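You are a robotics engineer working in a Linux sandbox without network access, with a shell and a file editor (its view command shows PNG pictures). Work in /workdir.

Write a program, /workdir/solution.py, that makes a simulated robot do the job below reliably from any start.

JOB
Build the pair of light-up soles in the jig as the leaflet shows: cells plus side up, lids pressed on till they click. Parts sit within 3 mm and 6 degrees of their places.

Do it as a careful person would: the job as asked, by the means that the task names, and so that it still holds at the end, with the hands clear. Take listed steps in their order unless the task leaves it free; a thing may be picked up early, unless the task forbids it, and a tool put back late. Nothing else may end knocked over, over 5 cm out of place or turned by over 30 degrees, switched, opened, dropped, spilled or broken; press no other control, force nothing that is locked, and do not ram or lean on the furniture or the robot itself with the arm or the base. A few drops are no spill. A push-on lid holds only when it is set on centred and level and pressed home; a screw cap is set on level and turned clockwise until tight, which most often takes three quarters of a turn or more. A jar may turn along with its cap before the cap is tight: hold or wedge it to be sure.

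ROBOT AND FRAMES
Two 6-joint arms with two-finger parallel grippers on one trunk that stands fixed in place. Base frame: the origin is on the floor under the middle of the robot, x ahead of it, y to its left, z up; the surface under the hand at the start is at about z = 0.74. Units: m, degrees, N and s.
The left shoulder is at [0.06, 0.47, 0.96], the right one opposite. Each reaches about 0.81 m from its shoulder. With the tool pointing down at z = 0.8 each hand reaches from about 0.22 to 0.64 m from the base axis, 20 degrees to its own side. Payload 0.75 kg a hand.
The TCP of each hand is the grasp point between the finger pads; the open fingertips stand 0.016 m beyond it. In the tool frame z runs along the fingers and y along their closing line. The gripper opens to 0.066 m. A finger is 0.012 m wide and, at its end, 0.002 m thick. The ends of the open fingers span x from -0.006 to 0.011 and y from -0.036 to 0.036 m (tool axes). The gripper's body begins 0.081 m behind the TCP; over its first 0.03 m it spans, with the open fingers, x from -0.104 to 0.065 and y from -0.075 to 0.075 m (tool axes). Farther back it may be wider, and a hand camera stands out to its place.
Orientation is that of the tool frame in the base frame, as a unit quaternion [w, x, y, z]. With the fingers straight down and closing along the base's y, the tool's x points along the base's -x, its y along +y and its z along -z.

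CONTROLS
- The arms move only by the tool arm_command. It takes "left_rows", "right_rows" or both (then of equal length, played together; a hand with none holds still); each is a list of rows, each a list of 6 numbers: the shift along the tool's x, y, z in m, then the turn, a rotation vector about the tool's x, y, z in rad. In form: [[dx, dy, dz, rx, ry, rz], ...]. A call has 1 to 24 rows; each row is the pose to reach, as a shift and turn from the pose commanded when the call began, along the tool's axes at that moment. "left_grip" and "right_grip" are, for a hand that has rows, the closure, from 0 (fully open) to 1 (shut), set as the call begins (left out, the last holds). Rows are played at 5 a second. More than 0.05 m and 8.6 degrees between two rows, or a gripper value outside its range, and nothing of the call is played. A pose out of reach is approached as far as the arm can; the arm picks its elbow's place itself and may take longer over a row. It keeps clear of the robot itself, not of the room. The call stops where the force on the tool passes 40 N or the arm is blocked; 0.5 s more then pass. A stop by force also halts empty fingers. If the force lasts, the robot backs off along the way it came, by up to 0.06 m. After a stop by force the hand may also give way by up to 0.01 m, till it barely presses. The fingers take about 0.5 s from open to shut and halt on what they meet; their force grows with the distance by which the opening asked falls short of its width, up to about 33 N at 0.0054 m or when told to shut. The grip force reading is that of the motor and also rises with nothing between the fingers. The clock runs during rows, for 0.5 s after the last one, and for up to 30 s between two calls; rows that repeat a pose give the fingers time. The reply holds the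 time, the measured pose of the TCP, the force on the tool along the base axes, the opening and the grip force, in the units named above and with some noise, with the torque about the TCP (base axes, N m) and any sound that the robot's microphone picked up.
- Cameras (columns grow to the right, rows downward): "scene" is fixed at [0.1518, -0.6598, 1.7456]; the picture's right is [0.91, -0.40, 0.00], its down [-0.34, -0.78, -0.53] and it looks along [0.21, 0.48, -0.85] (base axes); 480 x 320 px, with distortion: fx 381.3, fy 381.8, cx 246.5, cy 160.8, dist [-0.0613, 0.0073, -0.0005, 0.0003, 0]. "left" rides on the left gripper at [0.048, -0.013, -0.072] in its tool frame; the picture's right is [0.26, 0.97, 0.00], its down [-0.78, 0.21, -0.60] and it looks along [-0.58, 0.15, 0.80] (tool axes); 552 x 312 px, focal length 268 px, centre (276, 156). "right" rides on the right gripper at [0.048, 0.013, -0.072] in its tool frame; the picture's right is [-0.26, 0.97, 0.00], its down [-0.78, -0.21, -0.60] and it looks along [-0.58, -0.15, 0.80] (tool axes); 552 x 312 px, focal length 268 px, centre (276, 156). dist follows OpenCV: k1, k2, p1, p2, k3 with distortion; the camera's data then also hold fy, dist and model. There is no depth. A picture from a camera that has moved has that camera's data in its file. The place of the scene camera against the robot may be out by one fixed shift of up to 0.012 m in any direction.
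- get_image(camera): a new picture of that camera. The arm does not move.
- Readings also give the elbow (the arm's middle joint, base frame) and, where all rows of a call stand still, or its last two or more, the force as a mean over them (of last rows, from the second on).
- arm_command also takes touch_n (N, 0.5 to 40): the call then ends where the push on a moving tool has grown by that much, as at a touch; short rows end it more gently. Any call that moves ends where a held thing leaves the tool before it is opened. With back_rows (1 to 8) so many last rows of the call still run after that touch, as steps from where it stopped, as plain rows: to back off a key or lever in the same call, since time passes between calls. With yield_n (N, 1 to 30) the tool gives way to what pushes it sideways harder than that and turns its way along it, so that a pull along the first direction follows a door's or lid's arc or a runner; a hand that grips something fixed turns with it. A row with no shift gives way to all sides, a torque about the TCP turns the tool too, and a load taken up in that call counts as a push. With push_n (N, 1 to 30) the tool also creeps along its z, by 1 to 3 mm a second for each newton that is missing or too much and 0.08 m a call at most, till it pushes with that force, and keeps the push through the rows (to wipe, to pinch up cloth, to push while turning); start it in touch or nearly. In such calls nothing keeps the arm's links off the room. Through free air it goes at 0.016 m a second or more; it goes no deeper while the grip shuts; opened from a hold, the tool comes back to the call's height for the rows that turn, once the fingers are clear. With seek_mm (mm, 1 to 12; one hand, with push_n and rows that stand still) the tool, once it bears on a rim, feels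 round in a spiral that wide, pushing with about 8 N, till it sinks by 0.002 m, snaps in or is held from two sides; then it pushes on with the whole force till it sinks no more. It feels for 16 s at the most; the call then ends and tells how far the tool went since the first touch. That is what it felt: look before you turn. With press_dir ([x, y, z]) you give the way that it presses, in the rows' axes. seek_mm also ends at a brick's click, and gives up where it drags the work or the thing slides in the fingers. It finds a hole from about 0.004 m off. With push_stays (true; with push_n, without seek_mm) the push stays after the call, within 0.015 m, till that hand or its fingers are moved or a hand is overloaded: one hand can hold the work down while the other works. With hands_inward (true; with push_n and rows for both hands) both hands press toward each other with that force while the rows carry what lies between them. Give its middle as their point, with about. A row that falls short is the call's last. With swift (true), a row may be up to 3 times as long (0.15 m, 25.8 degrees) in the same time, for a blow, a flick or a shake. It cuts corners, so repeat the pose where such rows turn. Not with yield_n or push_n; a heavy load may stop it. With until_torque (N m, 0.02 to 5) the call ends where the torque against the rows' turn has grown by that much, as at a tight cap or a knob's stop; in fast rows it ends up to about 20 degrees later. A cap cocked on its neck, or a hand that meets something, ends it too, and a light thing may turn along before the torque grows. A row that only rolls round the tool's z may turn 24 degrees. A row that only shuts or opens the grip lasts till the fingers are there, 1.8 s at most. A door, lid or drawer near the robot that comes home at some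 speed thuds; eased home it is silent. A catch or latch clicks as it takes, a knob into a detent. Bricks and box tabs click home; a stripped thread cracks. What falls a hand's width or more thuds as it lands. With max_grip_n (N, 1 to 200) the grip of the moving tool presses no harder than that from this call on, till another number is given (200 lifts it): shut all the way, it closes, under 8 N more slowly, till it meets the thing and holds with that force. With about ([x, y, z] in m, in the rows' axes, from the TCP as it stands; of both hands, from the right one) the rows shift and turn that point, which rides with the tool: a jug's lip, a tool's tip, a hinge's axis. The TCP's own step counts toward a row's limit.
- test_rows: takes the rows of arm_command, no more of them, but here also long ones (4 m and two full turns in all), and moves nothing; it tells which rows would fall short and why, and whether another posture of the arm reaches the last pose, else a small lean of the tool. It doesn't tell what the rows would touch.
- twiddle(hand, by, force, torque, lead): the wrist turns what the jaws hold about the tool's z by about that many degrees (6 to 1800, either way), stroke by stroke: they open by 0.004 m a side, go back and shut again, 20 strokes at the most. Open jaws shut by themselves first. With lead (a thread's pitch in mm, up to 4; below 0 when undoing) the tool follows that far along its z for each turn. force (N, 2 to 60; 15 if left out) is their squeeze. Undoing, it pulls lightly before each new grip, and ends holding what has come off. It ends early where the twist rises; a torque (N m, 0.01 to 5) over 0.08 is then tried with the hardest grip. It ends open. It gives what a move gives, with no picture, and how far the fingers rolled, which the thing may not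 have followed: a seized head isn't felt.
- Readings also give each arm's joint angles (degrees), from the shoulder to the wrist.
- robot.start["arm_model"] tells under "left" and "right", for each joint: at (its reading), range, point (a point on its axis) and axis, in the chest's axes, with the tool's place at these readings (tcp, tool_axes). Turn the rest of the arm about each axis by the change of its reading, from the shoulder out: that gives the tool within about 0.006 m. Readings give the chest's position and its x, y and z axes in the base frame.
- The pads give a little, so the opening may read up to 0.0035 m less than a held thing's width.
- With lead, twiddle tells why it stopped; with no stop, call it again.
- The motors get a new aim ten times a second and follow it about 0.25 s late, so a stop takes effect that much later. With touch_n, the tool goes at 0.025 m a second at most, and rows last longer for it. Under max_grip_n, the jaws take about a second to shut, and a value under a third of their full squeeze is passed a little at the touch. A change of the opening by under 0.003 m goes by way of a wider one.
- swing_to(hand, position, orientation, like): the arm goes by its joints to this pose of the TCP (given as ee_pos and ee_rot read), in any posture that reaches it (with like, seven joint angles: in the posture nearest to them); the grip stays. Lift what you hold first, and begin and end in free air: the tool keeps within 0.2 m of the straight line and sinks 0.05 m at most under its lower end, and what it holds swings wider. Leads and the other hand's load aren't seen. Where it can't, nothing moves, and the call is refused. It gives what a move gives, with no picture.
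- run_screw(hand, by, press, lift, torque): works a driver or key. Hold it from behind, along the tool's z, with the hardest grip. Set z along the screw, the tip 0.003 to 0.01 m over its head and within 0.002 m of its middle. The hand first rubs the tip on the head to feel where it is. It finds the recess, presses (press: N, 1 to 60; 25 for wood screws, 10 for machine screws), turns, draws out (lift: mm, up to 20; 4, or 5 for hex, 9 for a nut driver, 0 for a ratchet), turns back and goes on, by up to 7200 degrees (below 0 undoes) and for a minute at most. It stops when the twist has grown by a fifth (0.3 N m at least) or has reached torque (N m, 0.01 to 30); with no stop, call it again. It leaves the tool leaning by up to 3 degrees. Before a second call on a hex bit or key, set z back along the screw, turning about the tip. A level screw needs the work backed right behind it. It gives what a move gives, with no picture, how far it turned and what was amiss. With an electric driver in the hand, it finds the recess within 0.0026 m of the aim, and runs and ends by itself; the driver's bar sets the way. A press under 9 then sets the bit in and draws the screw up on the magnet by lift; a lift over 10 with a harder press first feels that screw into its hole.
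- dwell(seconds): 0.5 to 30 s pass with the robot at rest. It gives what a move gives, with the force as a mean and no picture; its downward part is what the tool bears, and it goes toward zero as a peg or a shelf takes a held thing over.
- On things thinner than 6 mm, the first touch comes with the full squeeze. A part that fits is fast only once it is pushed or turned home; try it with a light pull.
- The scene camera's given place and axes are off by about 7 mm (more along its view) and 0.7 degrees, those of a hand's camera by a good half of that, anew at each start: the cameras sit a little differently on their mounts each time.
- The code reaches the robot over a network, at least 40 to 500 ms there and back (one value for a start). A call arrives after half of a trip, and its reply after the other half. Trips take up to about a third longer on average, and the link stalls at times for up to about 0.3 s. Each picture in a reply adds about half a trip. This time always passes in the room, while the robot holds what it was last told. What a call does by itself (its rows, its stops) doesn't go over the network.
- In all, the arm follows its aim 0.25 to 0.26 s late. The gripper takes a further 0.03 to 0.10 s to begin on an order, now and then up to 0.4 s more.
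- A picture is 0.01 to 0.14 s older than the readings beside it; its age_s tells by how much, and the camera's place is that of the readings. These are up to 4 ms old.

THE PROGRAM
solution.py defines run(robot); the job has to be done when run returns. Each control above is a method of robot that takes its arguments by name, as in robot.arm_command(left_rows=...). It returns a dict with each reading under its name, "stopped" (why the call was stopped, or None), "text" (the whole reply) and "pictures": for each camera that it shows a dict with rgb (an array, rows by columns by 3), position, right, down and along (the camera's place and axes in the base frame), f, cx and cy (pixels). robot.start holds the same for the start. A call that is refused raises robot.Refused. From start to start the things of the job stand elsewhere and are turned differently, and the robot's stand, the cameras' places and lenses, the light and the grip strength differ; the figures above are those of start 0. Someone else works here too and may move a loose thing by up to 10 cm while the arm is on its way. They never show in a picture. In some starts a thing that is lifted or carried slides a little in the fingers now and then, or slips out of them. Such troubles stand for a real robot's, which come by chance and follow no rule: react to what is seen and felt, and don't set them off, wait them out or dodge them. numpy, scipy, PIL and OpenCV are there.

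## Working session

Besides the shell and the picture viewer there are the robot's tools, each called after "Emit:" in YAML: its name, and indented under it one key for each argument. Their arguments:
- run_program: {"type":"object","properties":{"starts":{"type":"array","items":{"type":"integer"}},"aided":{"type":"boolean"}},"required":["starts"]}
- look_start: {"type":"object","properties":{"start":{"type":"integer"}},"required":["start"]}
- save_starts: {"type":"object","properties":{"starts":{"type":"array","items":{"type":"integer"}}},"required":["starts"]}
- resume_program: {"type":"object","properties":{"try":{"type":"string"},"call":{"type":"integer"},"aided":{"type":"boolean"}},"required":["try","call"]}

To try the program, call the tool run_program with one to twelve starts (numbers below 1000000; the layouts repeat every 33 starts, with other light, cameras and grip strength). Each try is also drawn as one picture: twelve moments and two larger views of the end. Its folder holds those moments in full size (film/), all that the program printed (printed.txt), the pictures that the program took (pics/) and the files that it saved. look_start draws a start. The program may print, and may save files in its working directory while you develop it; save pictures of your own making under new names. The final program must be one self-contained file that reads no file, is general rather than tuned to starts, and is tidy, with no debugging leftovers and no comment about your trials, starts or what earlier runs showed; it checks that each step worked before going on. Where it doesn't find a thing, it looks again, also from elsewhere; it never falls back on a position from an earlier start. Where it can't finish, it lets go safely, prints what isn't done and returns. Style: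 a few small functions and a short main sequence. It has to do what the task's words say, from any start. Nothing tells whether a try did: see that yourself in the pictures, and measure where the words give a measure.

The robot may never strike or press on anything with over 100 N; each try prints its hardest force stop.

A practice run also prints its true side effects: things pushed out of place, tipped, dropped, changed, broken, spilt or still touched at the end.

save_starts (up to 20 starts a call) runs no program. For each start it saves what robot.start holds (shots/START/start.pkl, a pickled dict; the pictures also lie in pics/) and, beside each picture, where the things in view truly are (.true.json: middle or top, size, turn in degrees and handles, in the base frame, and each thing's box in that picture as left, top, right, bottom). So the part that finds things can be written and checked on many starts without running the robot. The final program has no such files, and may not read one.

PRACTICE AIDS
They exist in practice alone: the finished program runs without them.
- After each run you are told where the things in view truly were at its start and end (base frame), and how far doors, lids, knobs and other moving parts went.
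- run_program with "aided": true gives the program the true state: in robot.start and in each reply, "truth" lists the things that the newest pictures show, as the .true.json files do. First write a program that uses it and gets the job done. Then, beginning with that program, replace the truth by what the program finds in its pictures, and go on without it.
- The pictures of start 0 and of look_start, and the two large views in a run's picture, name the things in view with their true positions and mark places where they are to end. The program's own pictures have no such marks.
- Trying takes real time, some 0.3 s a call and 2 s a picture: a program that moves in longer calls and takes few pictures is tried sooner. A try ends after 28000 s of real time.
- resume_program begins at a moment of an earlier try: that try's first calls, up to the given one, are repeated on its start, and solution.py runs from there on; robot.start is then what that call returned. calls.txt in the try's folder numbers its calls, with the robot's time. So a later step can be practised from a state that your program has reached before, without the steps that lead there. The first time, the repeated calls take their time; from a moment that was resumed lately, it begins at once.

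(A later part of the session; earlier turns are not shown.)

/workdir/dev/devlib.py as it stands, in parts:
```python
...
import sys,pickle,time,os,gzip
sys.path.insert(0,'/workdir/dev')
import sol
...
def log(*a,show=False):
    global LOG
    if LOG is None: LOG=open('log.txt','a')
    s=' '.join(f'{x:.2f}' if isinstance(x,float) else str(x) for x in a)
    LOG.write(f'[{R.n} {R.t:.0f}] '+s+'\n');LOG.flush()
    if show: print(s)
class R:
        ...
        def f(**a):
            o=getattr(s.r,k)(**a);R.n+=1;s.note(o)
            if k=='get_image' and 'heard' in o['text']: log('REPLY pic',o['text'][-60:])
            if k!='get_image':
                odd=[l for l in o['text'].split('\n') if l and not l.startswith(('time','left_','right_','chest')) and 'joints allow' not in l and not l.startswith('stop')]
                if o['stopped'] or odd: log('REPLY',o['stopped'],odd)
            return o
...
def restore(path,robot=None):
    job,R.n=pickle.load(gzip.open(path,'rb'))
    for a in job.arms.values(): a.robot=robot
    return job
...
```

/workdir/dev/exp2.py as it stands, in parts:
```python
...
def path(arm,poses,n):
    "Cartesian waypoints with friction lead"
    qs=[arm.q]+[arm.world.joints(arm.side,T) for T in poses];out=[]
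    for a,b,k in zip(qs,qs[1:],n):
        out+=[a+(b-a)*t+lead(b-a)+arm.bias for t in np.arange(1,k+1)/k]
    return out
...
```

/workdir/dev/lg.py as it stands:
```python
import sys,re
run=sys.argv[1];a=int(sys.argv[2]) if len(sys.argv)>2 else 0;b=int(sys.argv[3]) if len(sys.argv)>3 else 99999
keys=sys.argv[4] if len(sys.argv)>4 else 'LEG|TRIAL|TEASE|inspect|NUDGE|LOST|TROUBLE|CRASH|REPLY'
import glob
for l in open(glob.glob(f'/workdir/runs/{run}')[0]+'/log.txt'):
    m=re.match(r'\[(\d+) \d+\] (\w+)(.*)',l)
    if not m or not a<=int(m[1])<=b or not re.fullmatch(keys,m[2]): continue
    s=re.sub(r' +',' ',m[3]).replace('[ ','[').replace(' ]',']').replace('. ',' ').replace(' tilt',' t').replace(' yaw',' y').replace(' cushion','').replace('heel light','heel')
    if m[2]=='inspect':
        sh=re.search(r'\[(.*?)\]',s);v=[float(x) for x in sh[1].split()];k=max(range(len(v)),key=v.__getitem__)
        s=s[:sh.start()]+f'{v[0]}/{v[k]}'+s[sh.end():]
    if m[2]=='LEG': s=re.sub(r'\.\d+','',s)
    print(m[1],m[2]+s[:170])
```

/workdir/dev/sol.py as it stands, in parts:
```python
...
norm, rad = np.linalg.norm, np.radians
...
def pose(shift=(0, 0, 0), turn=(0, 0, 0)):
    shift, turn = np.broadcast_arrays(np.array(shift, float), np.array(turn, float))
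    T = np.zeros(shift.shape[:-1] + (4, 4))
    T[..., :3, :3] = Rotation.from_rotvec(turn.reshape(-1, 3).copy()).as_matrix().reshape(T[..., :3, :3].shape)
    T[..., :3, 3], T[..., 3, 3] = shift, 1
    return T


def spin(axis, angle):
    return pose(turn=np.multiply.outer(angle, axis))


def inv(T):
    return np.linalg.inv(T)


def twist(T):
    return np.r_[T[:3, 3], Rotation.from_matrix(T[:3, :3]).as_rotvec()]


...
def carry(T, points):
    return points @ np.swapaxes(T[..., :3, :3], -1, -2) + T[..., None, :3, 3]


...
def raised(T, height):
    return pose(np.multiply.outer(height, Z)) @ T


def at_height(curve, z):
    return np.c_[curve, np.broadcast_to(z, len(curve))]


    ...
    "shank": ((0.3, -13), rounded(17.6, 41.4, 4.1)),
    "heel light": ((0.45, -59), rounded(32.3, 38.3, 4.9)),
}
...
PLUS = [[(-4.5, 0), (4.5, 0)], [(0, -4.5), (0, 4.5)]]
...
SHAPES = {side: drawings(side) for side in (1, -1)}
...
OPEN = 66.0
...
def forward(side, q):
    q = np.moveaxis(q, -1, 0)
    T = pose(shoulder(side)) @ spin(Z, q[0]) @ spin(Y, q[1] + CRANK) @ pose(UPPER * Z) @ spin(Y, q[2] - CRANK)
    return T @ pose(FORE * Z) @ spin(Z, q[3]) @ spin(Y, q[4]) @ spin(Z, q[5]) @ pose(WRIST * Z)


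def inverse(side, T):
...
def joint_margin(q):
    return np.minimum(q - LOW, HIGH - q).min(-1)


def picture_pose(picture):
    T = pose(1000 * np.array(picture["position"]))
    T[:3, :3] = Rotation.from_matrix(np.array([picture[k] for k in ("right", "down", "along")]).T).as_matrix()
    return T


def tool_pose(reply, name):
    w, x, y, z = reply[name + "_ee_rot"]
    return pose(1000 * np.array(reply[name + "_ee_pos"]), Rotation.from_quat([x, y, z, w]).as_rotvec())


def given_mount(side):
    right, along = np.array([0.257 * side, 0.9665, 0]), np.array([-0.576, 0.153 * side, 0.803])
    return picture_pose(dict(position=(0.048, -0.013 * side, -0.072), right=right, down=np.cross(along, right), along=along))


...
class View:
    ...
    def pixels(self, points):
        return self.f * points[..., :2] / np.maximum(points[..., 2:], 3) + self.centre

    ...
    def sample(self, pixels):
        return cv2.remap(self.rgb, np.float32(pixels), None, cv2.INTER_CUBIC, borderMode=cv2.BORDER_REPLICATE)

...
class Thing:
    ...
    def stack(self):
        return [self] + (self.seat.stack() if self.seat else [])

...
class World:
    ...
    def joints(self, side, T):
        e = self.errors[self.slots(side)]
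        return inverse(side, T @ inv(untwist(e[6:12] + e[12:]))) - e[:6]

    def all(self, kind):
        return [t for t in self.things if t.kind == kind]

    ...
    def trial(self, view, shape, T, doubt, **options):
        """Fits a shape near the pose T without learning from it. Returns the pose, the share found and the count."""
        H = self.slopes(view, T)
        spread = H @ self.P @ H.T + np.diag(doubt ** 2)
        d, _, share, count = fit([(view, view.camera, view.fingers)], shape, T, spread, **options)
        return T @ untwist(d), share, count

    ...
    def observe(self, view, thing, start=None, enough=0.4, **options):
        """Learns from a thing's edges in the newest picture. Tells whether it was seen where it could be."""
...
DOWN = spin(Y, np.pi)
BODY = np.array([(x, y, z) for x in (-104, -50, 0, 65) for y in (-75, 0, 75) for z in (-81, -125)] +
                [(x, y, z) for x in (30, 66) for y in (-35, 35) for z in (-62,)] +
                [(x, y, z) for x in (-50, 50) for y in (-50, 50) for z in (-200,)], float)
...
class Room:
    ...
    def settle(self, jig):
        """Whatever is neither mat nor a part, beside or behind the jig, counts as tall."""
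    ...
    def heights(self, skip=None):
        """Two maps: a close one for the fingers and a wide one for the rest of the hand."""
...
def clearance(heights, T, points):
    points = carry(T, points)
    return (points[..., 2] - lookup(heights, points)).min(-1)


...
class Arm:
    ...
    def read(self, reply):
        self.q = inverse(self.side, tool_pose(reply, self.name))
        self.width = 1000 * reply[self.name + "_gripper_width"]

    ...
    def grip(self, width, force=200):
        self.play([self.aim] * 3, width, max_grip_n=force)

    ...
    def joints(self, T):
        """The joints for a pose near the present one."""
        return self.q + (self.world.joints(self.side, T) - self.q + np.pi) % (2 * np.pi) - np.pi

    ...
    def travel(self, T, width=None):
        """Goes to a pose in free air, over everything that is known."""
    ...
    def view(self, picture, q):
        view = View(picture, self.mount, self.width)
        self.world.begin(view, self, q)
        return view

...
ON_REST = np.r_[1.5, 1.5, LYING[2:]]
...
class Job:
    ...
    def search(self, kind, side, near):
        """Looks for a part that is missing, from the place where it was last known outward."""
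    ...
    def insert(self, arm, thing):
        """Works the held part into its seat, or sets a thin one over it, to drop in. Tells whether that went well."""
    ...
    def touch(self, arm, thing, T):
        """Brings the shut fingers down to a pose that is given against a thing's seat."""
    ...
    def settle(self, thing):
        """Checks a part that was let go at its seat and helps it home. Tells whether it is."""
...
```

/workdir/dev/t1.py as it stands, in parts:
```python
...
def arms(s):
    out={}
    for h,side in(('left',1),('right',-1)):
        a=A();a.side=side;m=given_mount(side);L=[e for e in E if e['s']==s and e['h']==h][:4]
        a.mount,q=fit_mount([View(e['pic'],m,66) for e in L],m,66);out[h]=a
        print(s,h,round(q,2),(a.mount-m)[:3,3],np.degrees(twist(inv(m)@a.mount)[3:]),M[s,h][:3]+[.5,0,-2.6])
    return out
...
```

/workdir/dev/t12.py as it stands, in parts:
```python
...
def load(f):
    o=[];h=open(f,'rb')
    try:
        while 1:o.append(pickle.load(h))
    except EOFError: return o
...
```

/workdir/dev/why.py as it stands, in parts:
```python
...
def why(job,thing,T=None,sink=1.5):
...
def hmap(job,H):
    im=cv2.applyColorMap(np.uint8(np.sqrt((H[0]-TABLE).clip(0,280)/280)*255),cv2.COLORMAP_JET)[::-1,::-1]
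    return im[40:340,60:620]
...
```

```bash
cd /workdir; cat > dev/t13.py <<'E'
import sys,glob,json,re
sys.path.insert(0,'/workdir/dev')
from devlib import *
out=[]
for d in sorted(glob.glob('runs/019_start*')):
    L=[re.match(r'\[(\d+) \d+\] PLUS (\S+) <(\S+) (\S+) z(\d+)-\d+ yaw\S+ tilt(\d+)',l) for l in open(d+'/log.txt')];L=[m for m in L if m]
    if not L: continue
    job=restore(d+'/cell-1.pkl.gz');w=job.world
    for m in L[:24]:
        n=int(m[1]);f=glob.glob(f'{d}/pics/{n:03d}_*.png')
        if not f: print('nopic',d,n);continue
        side=1 if 'left' in f[0] else -1;arm=job.arms[side];p=json.load(open(f[0][:-3]+'json'));p['rgb']=cv2.imread(f[0])[...,::-1]
        arm.width=66;v=arm.view(p,inverse(side,picture_pose(p)@inv(given_mount(side))));R.last=None
        T0=pose((float(m[3]),float(m[4]),740+float(m[5])));best=None
        if int(m[5])>20:
            T0=min(w.all('heel light'),key=lambda t:norm((t.T-T0)[:2,3])).T@pose(9*Z)
            for t in w.things:
                if t.kind in('jig','midsole','heel light'): w.observe(v,t,enough=.12)
            best=(1,min(w.all('heel light'),key=lambda t:norm((t.T-T0)[:2,3])).T@pose(9*Z))
        else:
          for dx in(0,-5,5):
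            for dy in(0,-5,5):
                T,s,c=w.trial(v,SHAPES[1]['cell'],pose((dx,dy,0))@T0,ON_REST)
                if best is None or s>best[0]: best=(s,T)
        g=np.stack(np.meshgrid(*[np.arange(-12,12.1,.5)]*2),-1).reshape(-1,2)
        patch=v.sample(v.pixels(carry(inv(v.camera)@best[1],at_height(g,3.1))).reshape(49,49,2))
        out.append((d[5:],n,float(m[2]),int(m[5]),int(m[6]),patch,norm(v.camera[:3,3]-best[1][:3,3])))
pickle.dump(out,open('dev/plus.pkl','wb'))
ims=[]
for o in out:
    im=cv2.resize(np.uint8(o[5].clip(0,255))[...,::-1],None,fx=2.4,fy=2.4,interpolation=cv2.INTER_CUBIC);cv2.putText(im,'%.2f %d'%(o[2],o[4]),(2,12),0,.4,(0,0,255),1);ims.append(im)
while len(ims)%12: ims.append(0*ims[0])
cv2.imwrite('v/a.png',np.vstack([np.hstack(ims[i:i+12]) for i in range(0,len(ims),12)]));print(len(out))
E
python3 dev/t13.py; rm -f log.txt; ls
```

```text
nopic runs/019_start0 464
nopic runs/019_start0 495
nopic runs/019_start0 499
nopic runs/019_start10 631
nopic runs/019_start10 666
nopic runs/019_start13 535
nopic runs/019_start13 584
nopic runs/019_start13 588
nopic runs/019_start13 625
nopic runs/019_start14 616
nopic runs/019_start14 663
nopic runs/019_start14 668
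nopic runs/019_start2 496
nopic runs/019_start2 528
nopic runs/019_start2 531
nopic runs/019_start2 570
nopic runs/019_start2 609
nopic runs/019_start2 612
nopic runs/019_start2 616
nopic runs/019_start2 642
nopic runs/019_start2 661
nopic runs/019_start2 664
nopic runs/019_start2 668
nopic runs/019_start2 694
nopic runs/019_start2 713
nopic runs/019_start2 716
nopic runs/019_start2 739
nopic runs/019_start2 742
nopic runs/019_start22 713
nopic runs/019_start22 762
nopic runs/019_start22 766
nopic runs/019_start22 789
nopic runs/019_start22 823
nopic runs/019_start3 683
nopic runs/019_start5 646
nopic runs/019_start5 691
nopic runs/019_start5 747
nopic runs/019_start6 650
nopic runs/019_start7 640
nopic runs/019_start8 506
nopic runs/019_start8 545
nopic runs/019_start8 577
nopic runs/019_start9 571
nopic runs/019_start9 610
nopic runs/019_start9 620
nopic runs/019_start9 666
22
dev
pics
runs
shots
solution.py
start0
v
```

View /workdir/v/a.png

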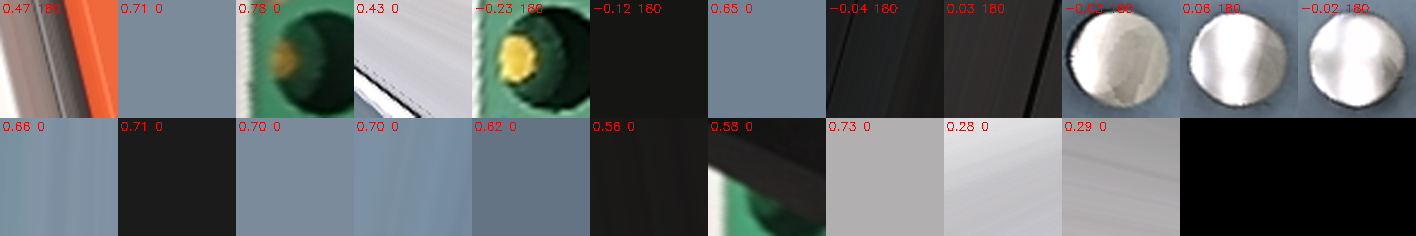

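```bash
cd /workdir; ls runs/019_start2/pics/*.png | wc -l; grep -c get_image runs/019_start2/calls.txt; ls runs/019_start2/pics/*.png | tail -2; tail -1 runs/019_start2/calls.txt; cat >> dev/devlib.py <<'E'
def pic_of(d,n):
    import glob,json
    calls=[int(l.split()[0]) for l in open(d+'/calls.txt') if 'get_image' in l]
    files=sorted((f for f in glob.glob(d+'/pics/*.png') if int(os.path.basename(f).split('_')[0])>0),key=lambda f:int(os.path.basename(f).split('_')[0]))
    f=files[calls.index(n)];p=json.load(open(f[:-3]+'json'));p['rgb']=cv2.imread(f)[...,::-1];p['n']=n
    side=1 if 'left' in f else -1
    return side,p,inverse(side,picture_pose(p)@inv(given_mount(side)))
E
python3 - <<'E'
s=open('/workdir/dev/t13.py').read()
a=s.index("        n=int(m[1])");b=s.index("        T0=pose((float")
s=s[:a]+"        n=int(m[1]);side,p,q=pic_of(d,n);arm=job.arms[side];arm.width=66;v=arm.view(p,q);R.last=None\n"+s[b:]
open('/workdir/dev/t13.py','w').write(s)
E
python3 dev/t13.py; rm -f log.txt
```

```text
330
327
runs/019_start2/pics/996_right.png
runs/019_start2/pics/998_right.png
992 1718.2 s arm_command
68
```

View /workdir/v/a.png

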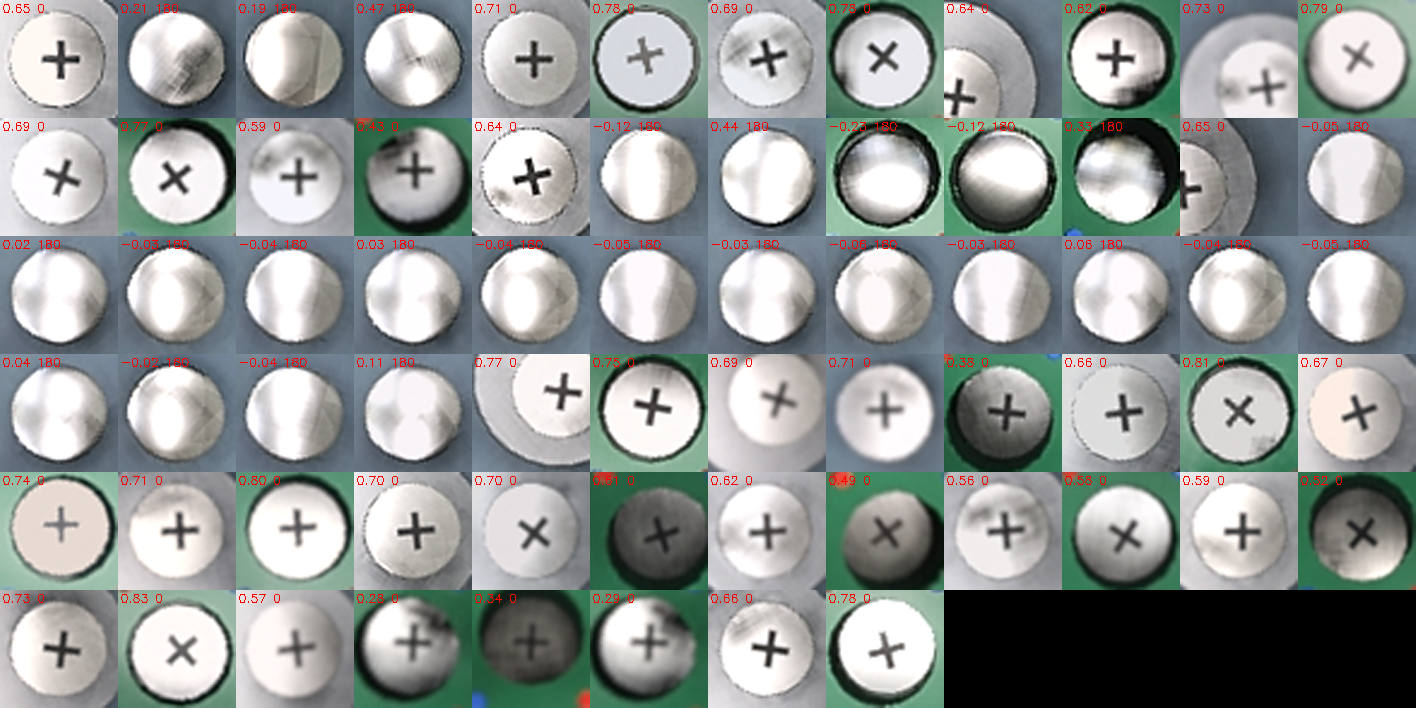

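```bash
cd /workdir; cat > dev/t14.py <<'E'
import pickle,numpy as np,cv2
O=pickle.load(open('dev/plus.pkl','rb'))
def score(patch,r):
    mid=(np.mgrid[-3:3.1:.5,-3:3.1:.5].reshape(2,-1).T@[1,1j])
    ring=r*np.exp(2j*np.pi*np.arange(48)/48)
    P=mid[:,None]+ring
    L=np.log(cv2.remap(patch,np.float32(P.real*2+24),np.float32(P.imag*2+24),cv2.INTER_LINEAR).sum(2)+30)
    d=np.minimum(np.roll(L,6,1),np.roll(L,-6,1))-L
    return d.reshape(-1,4,12).min(1).max()
for r in(2.4,2.8,3.2):
    S=np.array([score(o[5],r) for o in O]);up=np.array([o[4]<90 for o in O])
    print(r,np.sort(S[up]).round(2)[:12],np.sort(S[~up]).round(2)[-5:])
E
python3 dev/t14.py
```

```text
2.4 [-0.    0.    0.02  0.04  0.4   0.44  0.45  0.47  0.52  0.53  0.54  0.55] [0. 0. 0. 0. 0.]
2.8 [-0.01  0.    0.01  0.05  0.37  0.42  0.44  0.45  0.47  0.47  0.49  0.49] [0. 0. 0. 0. 0.]
3.2 [-0.01  0.    0.01  0.03  0.25  0.33  0.34  0.35  0.35  0.35  0.36  0.44] [0. 0. 0. 0. 0.]/workdir/dev/t14.py:7: RuntimeWarning: invalid value encountered in log
  L=np.log(cv2.remap(patch,np.float32(P.real*2+24),np.float32(P.imag*2+24),cv2.INTER_LINEAR).sum(2)+30)
```

```bash
cd /workdir; cat > dev/exp5.py <<'E'
from devlib import *
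import re
def main(robot):
    job=Job(R(robot));arm=job.arms[-1]
    for a in job.arms.values(): a.travel(a.home,OPEN)
    out=[]
    for y in(-100,-230,-400):
      for x in(200,230,260,290):
        for roll in(0,90,180,270):
          for lean in(0,):
            T=pose((x,y,735))@spin(Z,rad(roll))@DOWN
            if joint_margin(inverse(-1,T))<0: continue
            P=[raised(T,h) for h in(100,0)]
            rows=(np.array([twist(inv(forward(-1,arm.aim))@M) for M in P])*np.r_[[.001]*3,1,1,1]).tolist()
            r=robot.test_rows(right_rows=rows);out.append((x,y,roll,r['text']))
    pickle.dump(out,open('out.pkl','wb'));print(out[0],out[-1])
E
cat > solution.py <<'E'
import sys; sys.path.insert(0,'/workdir/dev')
from exp5 import *
def run(robot): main(robot)
E
python3 dev/lg.py 019_start8 500 700 'LEG|LOST|TROUBLE|SAVED'; python3 - <<'E'
import sys;sys.path.insert(0,'/workdir/dev')
from why import *
job=restore('runs/019_start8/cell-1.pkl.gz');t=min(job.world.all('lid'),key=lambda t:norm(t.T[:2,3]-(665,75)));print(t.T[:3,3])
cv2.imwrite('v/a.png',cv2.resize(hmap(job,why(job,t)),None,fx=2,fy=2))
E
python3 - <<'E'
import glob,re,numpy as np
E=[]
for f in glob.glob('/workdir/runs/019_start*/log.txt'):
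    for l in open(f):
        m=re.match(r'\[(\d+) \d+\] travel.*err \[(.*)\]',l)
        if m and not('start9' in f and int(m[1])>730): E.append([float(x) for x in m[2].split()])
E=np.array(E);d=np.linalg.norm(E[:,:3],axis=1);print(len(E),E.mean(0),np.percentile(d,[50,90,99,99.9,100]))
E
```

```text
502 SAVED heellight-1
506 LEG cell 1 1 True 19 6 [426 79 760] cost 1
545 SAVED cell1
549 LEG cell -1 -1 True 19 18 [426 -25 760] cost 1
577 SAVED cell-1
577 TROUBLE lid 1 the lid is out of reach
581 SAVED lid1
581 LEG lid -1 -1 True 25 6 [426 -25 765] cost 0
603 SAVED lid-1
[665.2  77.1 740. ]
1 w25.3 lean-42 cost4.8  m0 -1.0 m1 4.1 low -6.1 body 6.9 [-28.8  70.   38.5 -24.2  32.4  33.4]
1 w25.3 lean42 cost2.7  m0 -0.2 m1 5.0 low -5.0 body -3.9 [ -28.6   69.2   41.1  -26.1   31.1 -144.4]
1 w25.3 lean-42 cost4.8  m0 0.6 m1 5.7 low -6.1 body -7.9 [-33.7  68.4  41.7   9.   28.2 -14.4]
-1 w25.3 lean12 cost0.1  m0 -14.8 m1 -14.8 low -5.1 body 45.5 [  43.6   78.5   12.2   -6.6   80.6 -142.6]
-1 w25.2 lean12 cost0.1  m0 -14.8 m1 -14.8 low -5.1 body 20.5 [  42.6   78.5   12.2   -3.3   78.8 -161.1]
-1 w25.3 lean18 cost0.3  m0 -14.8 m1 -14.8 low -5.0 body 32.5 [  44.5   79.    12.2  -10.6   75.6 -140.8]
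1897 [-0.56494465  0.01718503  0.79910385  0.01307327 -0.04638904 -0.01702688] [ 3.14483704  5.34995309  7.26199376 11.32046608 13.05871357]
```

Emit:
run_program:
  starts: [9]
  aided: true

```text
start 9: the program ran to its end; ended at 11 s after 42 calls; force stops 0; side effects: none; picture: runs/020_start9/film.png
truly, at the start (base frame, m): left outsole middle [0.349, 0.237, 0.747], turned -70.0 degrees; left midsole middle [0.508, -0.3, 0.749], turned -79.0 degrees; left ball cushion middle [0.319, -0.165, 0.744], turned -24.0 degrees; left toe cushion middle [0.263, -0.074, 0.744], turned 44.0 degrees; shank middle [0.5, 0.349, 0.744], turned 141.0 degrees; heel light middle [0.359, 0.496, 0.748], turned -155.0 degrees; coin cell middle [0.511, 0.436, 0.758], turned -97.0 degrees; right outsole middle [0.529, -0.152, 0.747], turned -100.0 degrees; right midsole middle [0.708, 0.301, 0.749], turned 93.0 degrees; right ball cushion middle [0.266, 0.02, 0.744], turned 2.0 degrees; right toe cushion middle [0.543, 0.277, 0.744], turned 166.0 degrees; shank middle [0.596, -0.394, 0.744], turned -163.0 degrees; heel light middle [0.361, -0.275, 0.748], turned -108.0 degrees; coin cell middle [0.652, -0.326, 0.758], turned -81.0 degrees; cell lid middle [0.427, 0.522, 0.745], turned -13.0 degrees; cell lid middle [0.238, -0.229, 0.745], turned -53.0 degrees
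truly, at the end (base frame, m): left outsole middle [0.349, 0.237, 0.747], turned -70.0 degrees; left midsole middle [0.508, -0.3, 0.749], turned -79.0 degrees; left ball cushion middle [0.319, -0.165, 0.744], turned -24.0 degrees; left toe cushion middle [0.263, -0.074, 0.744], turned 44.0 degrees; shank middle [0.5, 0.349, 0.744], turned 141.0 degrees; heel light middle [0.359, 0.496, 0.748], turned -155.0 degrees; right outsole middle [0.529, -0.152, 0.747], turned -100.0 degrees; right midsole middle [0.708, 0.301, 0.749], turned 93.0 degrees; right ball cushion middle [0.266, 0.02, 0.744], turned 2.0 degrees; right toe cushion middle [0.543, 0.277, 0.744], turned 166.0 degrees; shank middle [0.596, -0.394, 0.744], turned -163.0 degrees; heel light middle [0.361, -0.275, 0.748], turned -108.0 degrees; coin cell middle [0.652, -0.326, 0.758], turned -81.0 degrees; cell lid middle [0.427, 0.522, 0.745], turned -13.0 degrees; cell lid middle [0.238, -0.229, 0.745], turned -53.0 degrees; cell rest middle [0.652, -0.326, 0.748], turned -81.0 degrees
(200, -100, 0, "right hand would fall short: row 2 (row 2: the arm would meet the robot's body; short by 0.053 m and 0.0 degrees; no clear posture reaches the last pose from here; it does with the tool turned by [0.0, 30.0, 0.0] degrees about the base axes)") (290, -400, 270, 'every row is in reach')
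```

```bash
cd /workdir; python3 - <<'E'
import pickle,re
for x,y,r,t in pickle.load(open('runs/020_start9/out.pkl','rb')):
    m=re.search(r'row 2: (.*?); short by (\S+)',t)
    print((x,y,r),(m[1][-10:],735+round(1000*float(m[2]))) if m else t[:20],end='; ')
E
```

```text
(200, -100, 0) ("bot's body", 788); (200, -100, 90) right hand would fal; (200, -100, 180) ("bot's body", 782); (200, -100, 270) right hand would fal; (230, -100, 0) ("bot's body", 760); (230, -100, 90) ("bot's body", 800); (230, -100, 180) every row is in reac; (230, -100, 270) ("bot's body", 798); (260, -100, 0) every row is in reac; (260, -100, 90) every row is in reac; (260, -100, 180) every row is in reac; (260, -100, 270) every row is in reac; (290, -100, 0) every row is in reac; (290, -100, 90) every row is in reac; (290, -100, 180) every row is in reac; (290, -100, 270) every row is in reac; (200, -230, 0) ("bot's body", 789); (200, -230, 90) right hand would fal; (200, -230, 180) ("bot's body", 785); (200, -230, 270) right hand would fal; (230, -230, 0) ("bot's body", 762); (230, -230, 90) ("bot's body", 803); (230, -230, 180) every row is in reac; (230, -230, 270) ("bot's body", 801); (260, -230, 0) every row is in reac; (260, -230, 90) every row is in reac; (260, -230, 180) every row is in reac; (260, -230, 270) every row is in reac; (290, -230, 0) every row is in reac; (290, -230, 90) every row is in reac; (290, -230, 180) every row is in reac; (290, -230, 270) every row is in reac; (260, -400, 0) every row is in reac; (260, -400, 90) every row is in reac; (260, -400, 180) ("bot's body", 783); (260, -400, 270) every row is in reac; (290, -400, 0) every row is in reac; (290, -400, 90) every row is in reac; (290, -400, 180) every row is in reac; (290, -400, 270) every row is in reac; 
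```

View /workdir/v/a.png

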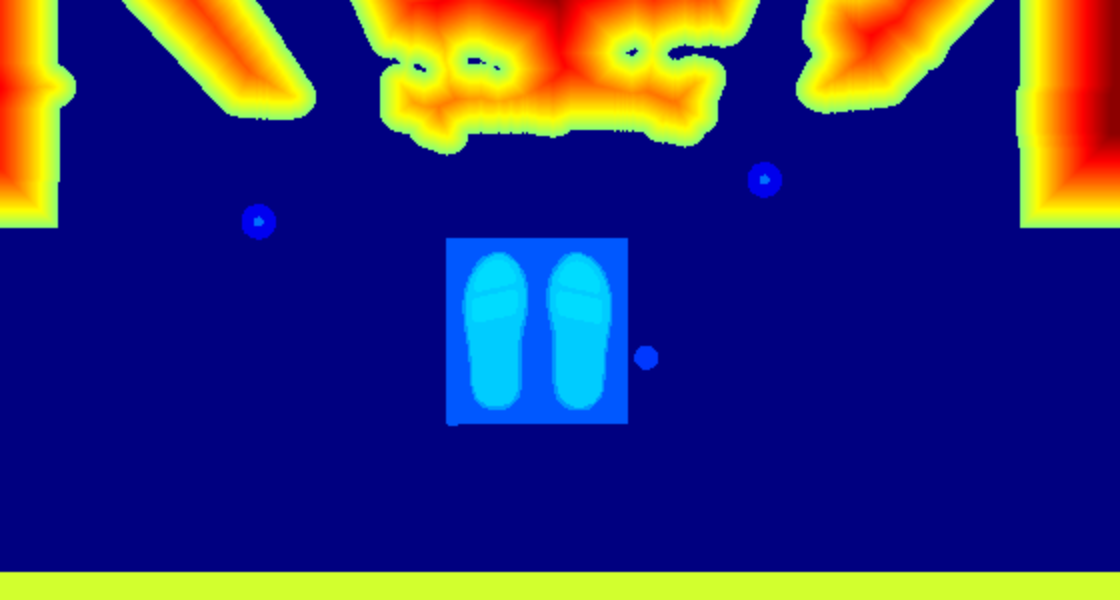

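```bash
cd /workdir; cat > dev/t15.py <<'E'
import sys;sys.path.insert(0,'/workdir/dev')
from why import *
for pk in('019_start8/cell-1','019_start8/survey'):
    job=restore(f'runs/{pk}.pkl.gz');t=min(job.world.all('lid'),key=lambda t:norm(t.T[:2,3]-(665,75)));job.room.settle(job.jig);H=job.room.heights(t);w=job.world
    print(pk,t.T[:3,3],np.degrees(w.errors[:6]),w.errors[6:9])
    for lean in(-60,-54,-48,-42,-36,36,42,48,54,60):
        ang=rad(np.arange(0,360,2.));turns=spin(Z,ang)@spin(Y,rad(lean))@DOWN
        a,b=np.moveaxis(carry(turns,FINGER_EDGE[1:3]*[1,0,1]),1,0);touch=a+np.clip(.5+(lean-6)/50,.15,.85)*(b-a);touch[:,2]=np.minimum(a[:,2],b[:,2])
        T=pose(t.T[:3,3]+5.4*Z-touch)@turns;q=w.joints(1,T);m=np.degrees(joint_margin(q));body=clearance(H[1],T,BODY)
        k=m.argmax();k2=np.where(body>2,m,-99).argmax()
        print(lean,'best',np.degrees(q[k]),'body %.0f'%body[k],'| clear',np.degrees(q[k2]),'%.0f'%body[k2])
E
python3 dev/t15.py; python3 - <<'E'
import pickle,numpy as np
tr=pickle.load(open('/workdir/dev/truth.pkl','rb'));print(type(tr),len(tr));k=list(tr)[0] if isinstance(tr,dict) else 0;print(str(tr[k])[:400])
E
```

```text
019_start8/cell-1 [665.2  77.1 740. ] [-0.9  0.2 -0.3  2.4  0.5 -1.5] [ 0.2 -0.1  0. ]
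-60 best [ -27.2   65.5   58.9 -101.4   16.7  111.1] body -25 | clear [-42.2  73.4  41.8  70.2  37.9 -91.8] -28
-54 best [-27.6  65.6  54.5 -66.8  16.7  76.6] body -16 | clear [-23.5  72.4  40.1 -61.7  36.2  80.9] 4
-48 best [-30.8  65.3  51.4 -18.7  15.7  21.4] body -7 | clear [-26.6  68.9  43.9 -44.8  28.6  58.5] 2
-42 best [-31.9  68.1  42.5  -3.7  27.1   3.5] body -8 | clear [-31.   68.3  42.1 -10.7  27.7  13.4] 3
-36 best [-32.   74.7  26.2  -3.1  42.7   3. ] body 2 | clear [-31.6  74.8  25.9  -5.2  42.9   6.4] 5
36 best [ -31.    72.8   31.    -8.3   40.2 -169.1] body -10 | clear [ -29.    75.8   24.8  -17.5   45.5 -153.1] 11
42 best [ -30.9   67.5   44.6  -12.4   26.1 -164.9] body -24 | clear [ -26.7   72.7   33.9  -32.9   38.9 -132. ] 9
48 best [ -30.1   65.3   52.6  -28.    15.7 -147.8] body -39 | clear [-26.3  82.9  12.2 -27.3 126.5 -33.1] -212
54 best [-36.8  65.7  55.5  65.1  16.3 103. ] body -54 | clear [-25.9  84.   12.2 -31.1 130.6 -34.8] -226
60 best [ -27.7   65.5   60.3 -108.    15.4  -63.4] body -65 | clear [-25.6  85.1  12.2 -35.2 134.6 -36.9] -236
019_start8/survey [664.9  77.3 740. ] [-0.8 -0.  -0.1  2.5  0.5 -1.4] [-0.2 -0.   0. ]
-60 best [ -27.2   65.5   59.1 -102.1   16.5  111.7] body -18 | clear [-42.3  73.6  41.6  70.1  38.1 -91.9] -18
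-54 best [-27.7  65.6  54.6 -67.2  16.4  76.8] body -8 | clear [ -43.6   84.2   12.    44.6  111.5 -114.2] 4
-48 best [-33.6  65.4  51.3  16.1  15.9 -20.9] body 2 | clear [-33.6  65.4  51.3  16.1  15.9 -20.9] 2
-42 best [-32.   68.   42.6  -3.3  26.9   3. ] body 13 | clear [-32.   68.   42.6  -3.3  26.9   3. ] 13
-36 best [-32.1  74.5  26.7  -2.9  42.4   2.6] body 22 | clear [-32.1  74.5  26.7  -2.9  42.4   2.6] 22
36 best [ -31.    72.7   31.2   -8.6   40.  -169. ] body 11 | clear [ -31.    72.7   31.2   -8.6   40.  -169. ] 11
42 best [ -30.8   67.5   44.7  -12.9   26.  -164.6] body -4 | clear [ -26.6   72.8   33.8  -33.2   39.  -131.9] 9
48 best [ -30.    65.4   52.5  -28.8   15.7 -147.1] body -19 | clear [-26.4  83.   12.  -27.3 126.6 -33.2] -212
54 best [-36.7  65.7  55.7  65.7  16.  102.3] body -33 | clear [-26.   84.1  12.  -31.  130.7 -34.9] -226
60 best [ -27.6   65.6   60.2 -108.    15.6  -63.5] body -48 | clear [-25.6  85.2  12.  -35.1 134.7 -37.1] -236
<class 'dict'> 33
[{'name': 'left outsole', 'centre': [0.465, 0.182, 0.747], 'size': [0.078, 0.194, 0.014], 'yaw': -90.0, 'tilt': 0, 'foot_top_z': [0.74, 0.754], 'box': [291, 63, 374, 179]}, {'name': 'left midsole', 'centre': [0.501, -0.494, 0.749], 'size': [0.071, 0.187, 0.018], 'yaw': -65.0, 'tilt': 0, 'foot_top_z': [0.74, 0.758]}, {'name': 'left ball cushion', 'centre': [0.269, 0.222, 0.744], 'size': [0.053, 0.0
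```

```bash
cd /workdir; python3 - <<'E'
import sys;sys.path.insert(0,'/workdir/dev')
from devlib import *
import json,glob
ims=[]
for s in (0,5,8):
    st=pickle.load(open(f'shots/{s}/start.pkl','rb'));p=st['pictures']['scene'];im=cv2.resize(p['rgb'][...,::-1],None,fx=5,fy=5,interpolation=cv2.INTER_CUBIC)
    C=picture_pose(p);T=tool_pose(st,'right')
    def px(P): P=carry(inv(C)@T,np.array(P,float));return (P[:,:2]/P[:,2:]*p['f']+[p['cx'],p['cy']])*5
    cv2.polylines(im,[np.int32(px([(65,75,-81),(65,-75,-81),(-104,-75,-81),(-104,75,-81)]))],True,(0,255,0),1)
    c=px([(0,0,-80)])[0].astype(int);ims.append(cv2.getRectSubPix(np.uint8(255*(im/255)**.55),(520,620),(float(c[0]),float(c[1]))))
cv2.imwrite('v/a.png',np.hstack(ims))
E
```

```text
(no output)
```

View /workdir/v/a.png

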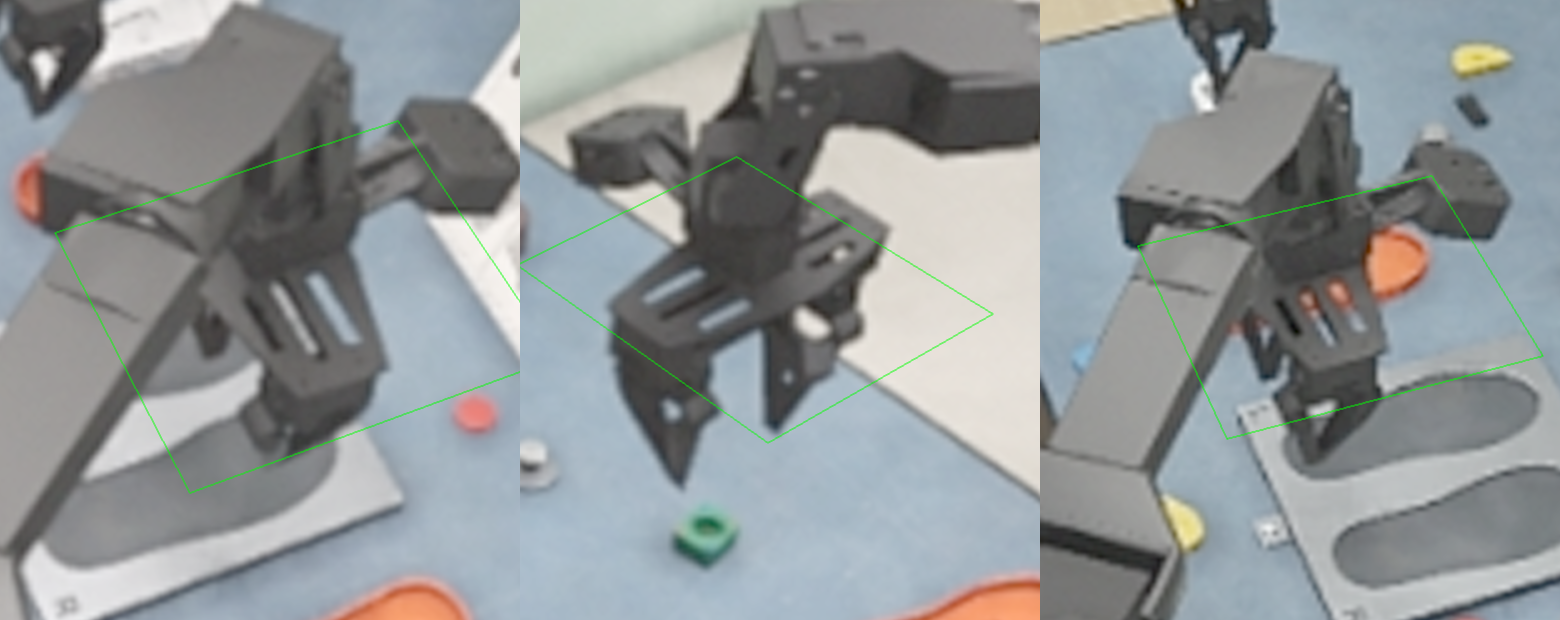

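```bash
cd /workdir; cat > dev/exp5.py <<'E'
from devlib import *
import re
def main(robot):
    job=Job(R(robot));rng=np.random.default_rng(1)
    for a in job.arms.values(): a.travel(a.home,OPEN)
    out=[]
    for side,w in((-1,39),(1,62)):
      arm=job.arms[side];arm.grip(w);n=0
      while n<220:
        x,y=rng.uniform(195,290),rng.uniform(-60,560)*side
        T=pose((x,y,745))@spin(Z,rng.uniform(0,6.28))@spin(Y,rad(rng.uniform(-30,36)))@DOWN
        q=inverse(side,raised(T,np.array([110,0,15])))
        if joint_margin(q[[0,2]]).min()<0 or joint_margin(q[1])<-.05: continue
        P=list(forward(side,np.linspace(arm.aim,q[0],9)[1:]))+[T]
        rows=(np.array([twist(inv(forward(side,arm.aim))@M) for M in P])*np.r_[[.001]*3,1,1,1]).tolist()
        try: r=robot.test_rows(**{arm.name+'_rows':rows})['text']
        except robot.Refused as e: r='refused '+str(e)
        out.append((side,w,T,r));n+=1
    pickle.dump(out,open('out.pkl','wb'))
E
python3 - <<'E'
import pickle,numpy as np
tr=pickle.load(open('/workdir/dev/truth.pkl','rb'))
L=sorted((round(o['centre'][0]*1000),round(o['centre'][1]*1000),k,o['name']) for k in tr for o in tr[k] if any(s in o['name'] for s in('sole','cushion','shank','heel','cell')))
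print(L[:22])
E
```

```text
[(195, 112, 0, 'right toe cushion'), (196, -287, 0, 'shank'), (229, 4, 20, 'left toe cushion'), (231, 363, 30, 'left ball cushion'), (233, 47, 5, 'left toe cushion'), (235, -160, 28, 'left toe cushion'), (235, 21, 24, 'left ball cushion'), (237, 252, 30, 'right toe cushion'), (238, -229, 9, 'cell lid'), (239, 40, 29, 'right toe cushion'), (241, 78, 11, 'shank'), (243, 89, 17, 'shank'), (245, -308, 15, 'heel light'), (245, 30, 18, 'left toe cushion'), (246, -275, 17, 'right ball cushion'), (247, -79, 14, 'left toe cushion'), (247, -30, 11, 'right ball cushion'), (247, 307, 14, 'shank'), (247, 325, 29, 'left outsole'), (247, 431, 28, 'cell lid'), (249, -3, 2, 'left ball cushion'), (250, 208, 21, 'left ball cushion')]
```

Emit:
run_program:
  starts: [9]
  aided: true

```text
start 9: the program ran to its end; ended at 67 s after 444 calls; force stops 0; side effects: none; picture: runs/021_start9/film.png
truly, at the start (base frame, m): left outsole middle [0.349, 0.237, 0.747], turned -70.0 degrees; left midsole middle [0.508, -0.3, 0.749], turned -79.0 degrees; left ball cushion middle [0.319, -0.165, 0.744], turned -24.0 degrees; left toe cushion middle [0.263, -0.074, 0.744], turned 44.0 degrees; shank middle [0.5, 0.349, 0.744], turned 141.0 degrees; heel light middle [0.359, 0.496, 0.748], turned -155.0 degrees; coin cell middle [0.511, 0.436, 0.758], turned -97.0 degrees; right outsole middle [0.529, -0.152, 0.747], turned -100.0 degrees; right midsole middle [0.708, 0.301, 0.749], turned 93.0 degrees; right ball cushion middle [0.266, 0.02, 0.744], turned 2.0 degrees; right toe cushion middle [0.543, 0.277, 0.744], turned 166.0 degrees; shank middle [0.596, -0.394, 0.744], turned -163.0 degrees; heel light middle [0.361, -0.275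, 0.748], turned -108.0 degrees; coin cell middle [0.652, -0.326, 0.758], turned -81.0 degrees; cell lid middle [0.427, 0.522, 0.745], turned -13.0 degrees; cell lid middle [0.238, -0.229, 0.745], turned -53.0 degrees
truly, at the end (base frame, m): left outsole middle [0.349, 0.237, 0.747], turned -70.0 degrees; left midsole middle [0.508, -0.3, 0.749], turned -79.0 degrees; left ball cushion middle [0.319, -0.165, 0.744], turned -24.0 degrees; left toe cushion middle [0.263, -0.074, 0.744], turned 44.0 degrees; shank middle [0.5, 0.349, 0.744], turned 141.0 degrees; heel light middle [0.359, 0.496, 0.748], turned -155.0 degrees; right outsole middle [0.529, -0.152, 0.747], turned -100.0 degrees; right midsole middle [0.708, 0.301, 0.749], turned 93.0 degrees; right ball cushion middle [0.266, 0.02, 0.744], turned 2.0 degrees; right toe cushion middle [0.543, 0.277, 0.744], turned 166.0 degrees; shank middle [0.596, -0.394, 0.744], turned -163.0 degrees; heel light middle [0.361, -0.275, 0.748], turned -108.0 degrees; cell lid middle [0.427, 0.522, 0.745], turned -13.0 degrees; cell lid middle [0.238, -0.229, 0.745], turned -53.0 degrees; cell rest middle [0.652, -0.326, 0.748], turned -81.0 degrees
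```

```bash
cd /workdir; python3 dev/lg.py 019_start0 150 420 'LEG|miss|width' | grep -A3 -E "toe -1|shank -1"; cat > dev/t16.py <<'E'
import sys,re,collections;sys.path.insert(0,'/workdir/dev')
from devlib import *
from scipy.optimize import least_squares
O=pickle.load(open('runs/021_start9/out.pkl','rb'));D=[];C=collections.Counter()
for side,w,T,t in O:
    m=re.search(r'row (\d+): (.*?); short by (\S+)',t);C[(m[1],m[2]) if m else t[:30]]+=1
    if m and m[1]=='9' and 'body' in m[2]: D.append((side,w,raised(T,1000*float(m[3])),1))
    elif not m and 'every' in t: D.append((side,w,T,0))
print(C)
pickle.dump(D,open('dev/stand.pkl','wb'))
hit=np.array([d[3] for d in D])>0;Ts=np.array([d[2] for d in D]);W=np.array([d[1] for d in D])
def pts(p,w):
    return np.array([(p[0],s*p[1],p[2]) for s in(1,-1)]+[(p[3],s*(p[4]+w/2),p[5]) for s in(1,-1)]+[(p[6],s*(p[7]+w/2),p[8]) for s in(1,-1)]+[(p[9],s*20,p[10]) for s in(1,-1)]+[(x,s*75,-85) for s in(1,-1) for x in(-20,20)])
def gap(p):
    P=np.array([carry(T,pts(p,w)) for T,w in zip(Ts,W)]);a,b=P[...,0]-p[11],P[...,2]-p[12]
    return (np.hypot(a.clip(0),b.clip(0))+np.maximum(a,b).clip(max=0)).min(1)-p[13]
p0=np.array([65,30,-60,25,45,-62,-30,45,-70,-104,-105,150,835,22.])
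r=least_squares(lambda p:np.r_[np.where(hit,gap(p),gap(p).clip(max=0)),(p-p0)/10],p0,loss='soft_l1',f_scale=2)
g=gap(r.x);print(r.x,hit.sum(),np.percentile(g[hit],[0,5,25,50,75,95,100]),np.sort(g[~hit])[:8])
print([(Ts[k][:3,3].round(),g[k].round()) for k in np.flatnonzero(hit&(g>5))][:12])
E
python3 dev/t16.py
```

```text
272 LEG toe -1 1 False 47 24 [240 10 740.] cost 4
278 miss [-0.1 -1.3 -0.2] 0.19
280 width 46.70 47.70 <193 111 z0-10 y-44 t0>
289 LEG toe -1 -1 True 29 -0 [453 -77 764] cost 0
296 miss [0 -2.2 -2.2] 2.19
299 miss [0.8 0.2 -1.4] 1.36
301 width 28.50 29.86 <241 10 z-1-15 y-39 t7>
--
357 LEG shank -1 -1 False 16 30 [380 -165 740.] cost 2
364 miss [-0.2 1.7 -2.3] 1.91
367 miss [0.1 0.2 -0.] 0.07
369 width 14.50 16.01 <197 -286 z0-9 y106 t1>
379 LEG shank -1 -1 True 39 -0 [371 -76 764.] cost 0
385 miss [-0.6 0.6 -0.2] 0.23
387 width 39.00 39.80 <380 -162 z0-9 y-99 t0>
405 LEG heel 1 1 True 36 -0 [327 28 751] cost 1
Counter({('9', "the arm would meet the robot's body"): 197, 'every row is in reach': 190, ('8', 'joint 6 at its end (1 is at the shoulder)'): 22, ('7', 'joint 6 at its end (1 is at the shoulder)'): 20, ('8', "the arm would meet the robot's body"): 10, ('8', 'joint 2 at its end (1 is at the shoulder)'): 1})
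[  34.7   41.1  -52.4  -30.    19.5  -25.9    6.7   17.2    6.   -87.7 -100.4  187.1  854.   -11.8] 197 [-10.3  -6.6  -2.5  -0.    2.5   9.7  53.9] [-1.9 -1.6 -1.4 -1.  -0.7 -0.4 -0.   0.5]
[(array([ 226., -429.,  828.]), np.float64(12.0)), (array([ 232., -544.,  834.]), np.float64(9.0)), (array([ 197., -246.,  824.]), np.float64(9.0)), (array([ 197., -128.,  810.]), np.float64(11.0)), (array([ 229., -412.,  766.]), np.float64(13.0)), (array([ 235., -297.,  750.]), np.float64(18.0)), (array([ 229., -526.,  771.]), np.float64(9.0)), (array([ 217., -467.,  831.]), np.float64(7.0)), (array([233., -71., 786.]), np.float64(7.0)), (array([ 222., -400.,  763.]), np.float64(6.0)), (array([ 232., -486.,  821.]), np.float64(8.0)), (array([ 247., -540.,  765.]), np.float64(5.0))]
```

```bash
cd /workdir; cat > dev/t17.py <<'E'
import sys;sys.path.insert(0,'/workdir/dev')
from devlib import *
from scipy.optimize import least_squares
D=pickle.load(open('dev/stand.pkl','rb'))
hit=np.array([d[3] for d in D])>0;Ts=np.array([d[2] for d in D]);W=np.array([d[1] for d in D])
far=abs(Ts[:,1,3])<360
def gap(p,w):
    # spheres against a box
    S=np.array([(p[0],s*(p[1]+w*0),p[2]) for s in(1,-1)]+[(p[4],s*p[5],p[6]) for s in(1,-1)]+[(p[8],0,p[9])]+[(0,0,p[11])]);r=np.array([p[3],p[3],p[7],p[7],p[10],p[12]])
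    P=carry(Ts,S);a,b=P[...,0]-150,P[...,2]-p[13]
    g=np.hypot(a.clip(0),b.clip(0))+np.maximum(a,b).clip(max=0)-r
    return g.min(1),g.argmin(1)
rng=np.random.default_rng(0);best=None
for k in range(12):
    p0=np.array([40,20,-70,35,0,50,-60,45,-80,-110,35,-20,45,835.])+rng.normal(0,10,14)*(k>0)
    r=least_squares(lambda p:np.r_[np.where(hit,gap(p,0)[0],gap(p,0)[0].clip(max=0))[far],(p-p0)/30],p0,loss='soft_l1',f_scale=2)
    if best is None or r.cost<best.cost: best=r
g,k=gap(best.x,0);print(best.x,best.cost,np.bincount(k[hit]))
for m in(far,~far):
  for w in(39,62): print(w,np.percentile(g[hit&m&(W==w)],[0,5,25,50,75,95,100]),np.sort(g[~hit&m&(W==w)])[:5])
P=carry(Ts,BODY);c=np.where(P[...,0]<193,P[...,2]-835,99).min(1)
print('box now: hits',np.percentile(c[hit],[5,25,50,75,95]),'free',np.percentile(c[~hit],[0,5,25,50]))
E
python3 dev/t17.py
```

```text
[   3.3   27.6  -80.5   67.     0.4   26.3  -19.3   49.5  -69.  -163.2   89.1  -34.3   43.6  816.7] 716.8316387191674 [34 39 53 36 35]
39 [-14.2 -11.3  -5.2  -1.9   1.4   4.7  10.9] [-0.2  0.2  1.1  4.8  7. ]
62 [-9.9 -2.7 -0.8  1.3  3.2  9.1  9.6] [-1.8  4.3  6.   7.5  8. ]
39 [-5.3 -3.9  1.7  6.3 10.  14.2 20.5] [ 2.7  4.6  8.6 11.2 12.9]
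62 [-4.2  0.4  7.7  9.9 21.9 53.3 67.3] [ 6.2 10.2 10.5 10.7 15.1]
box now: hits [-35.7 -16.3  -0.5  35.5  61.8] free [-80.4 -48.4 -19.3  -5.4]
```

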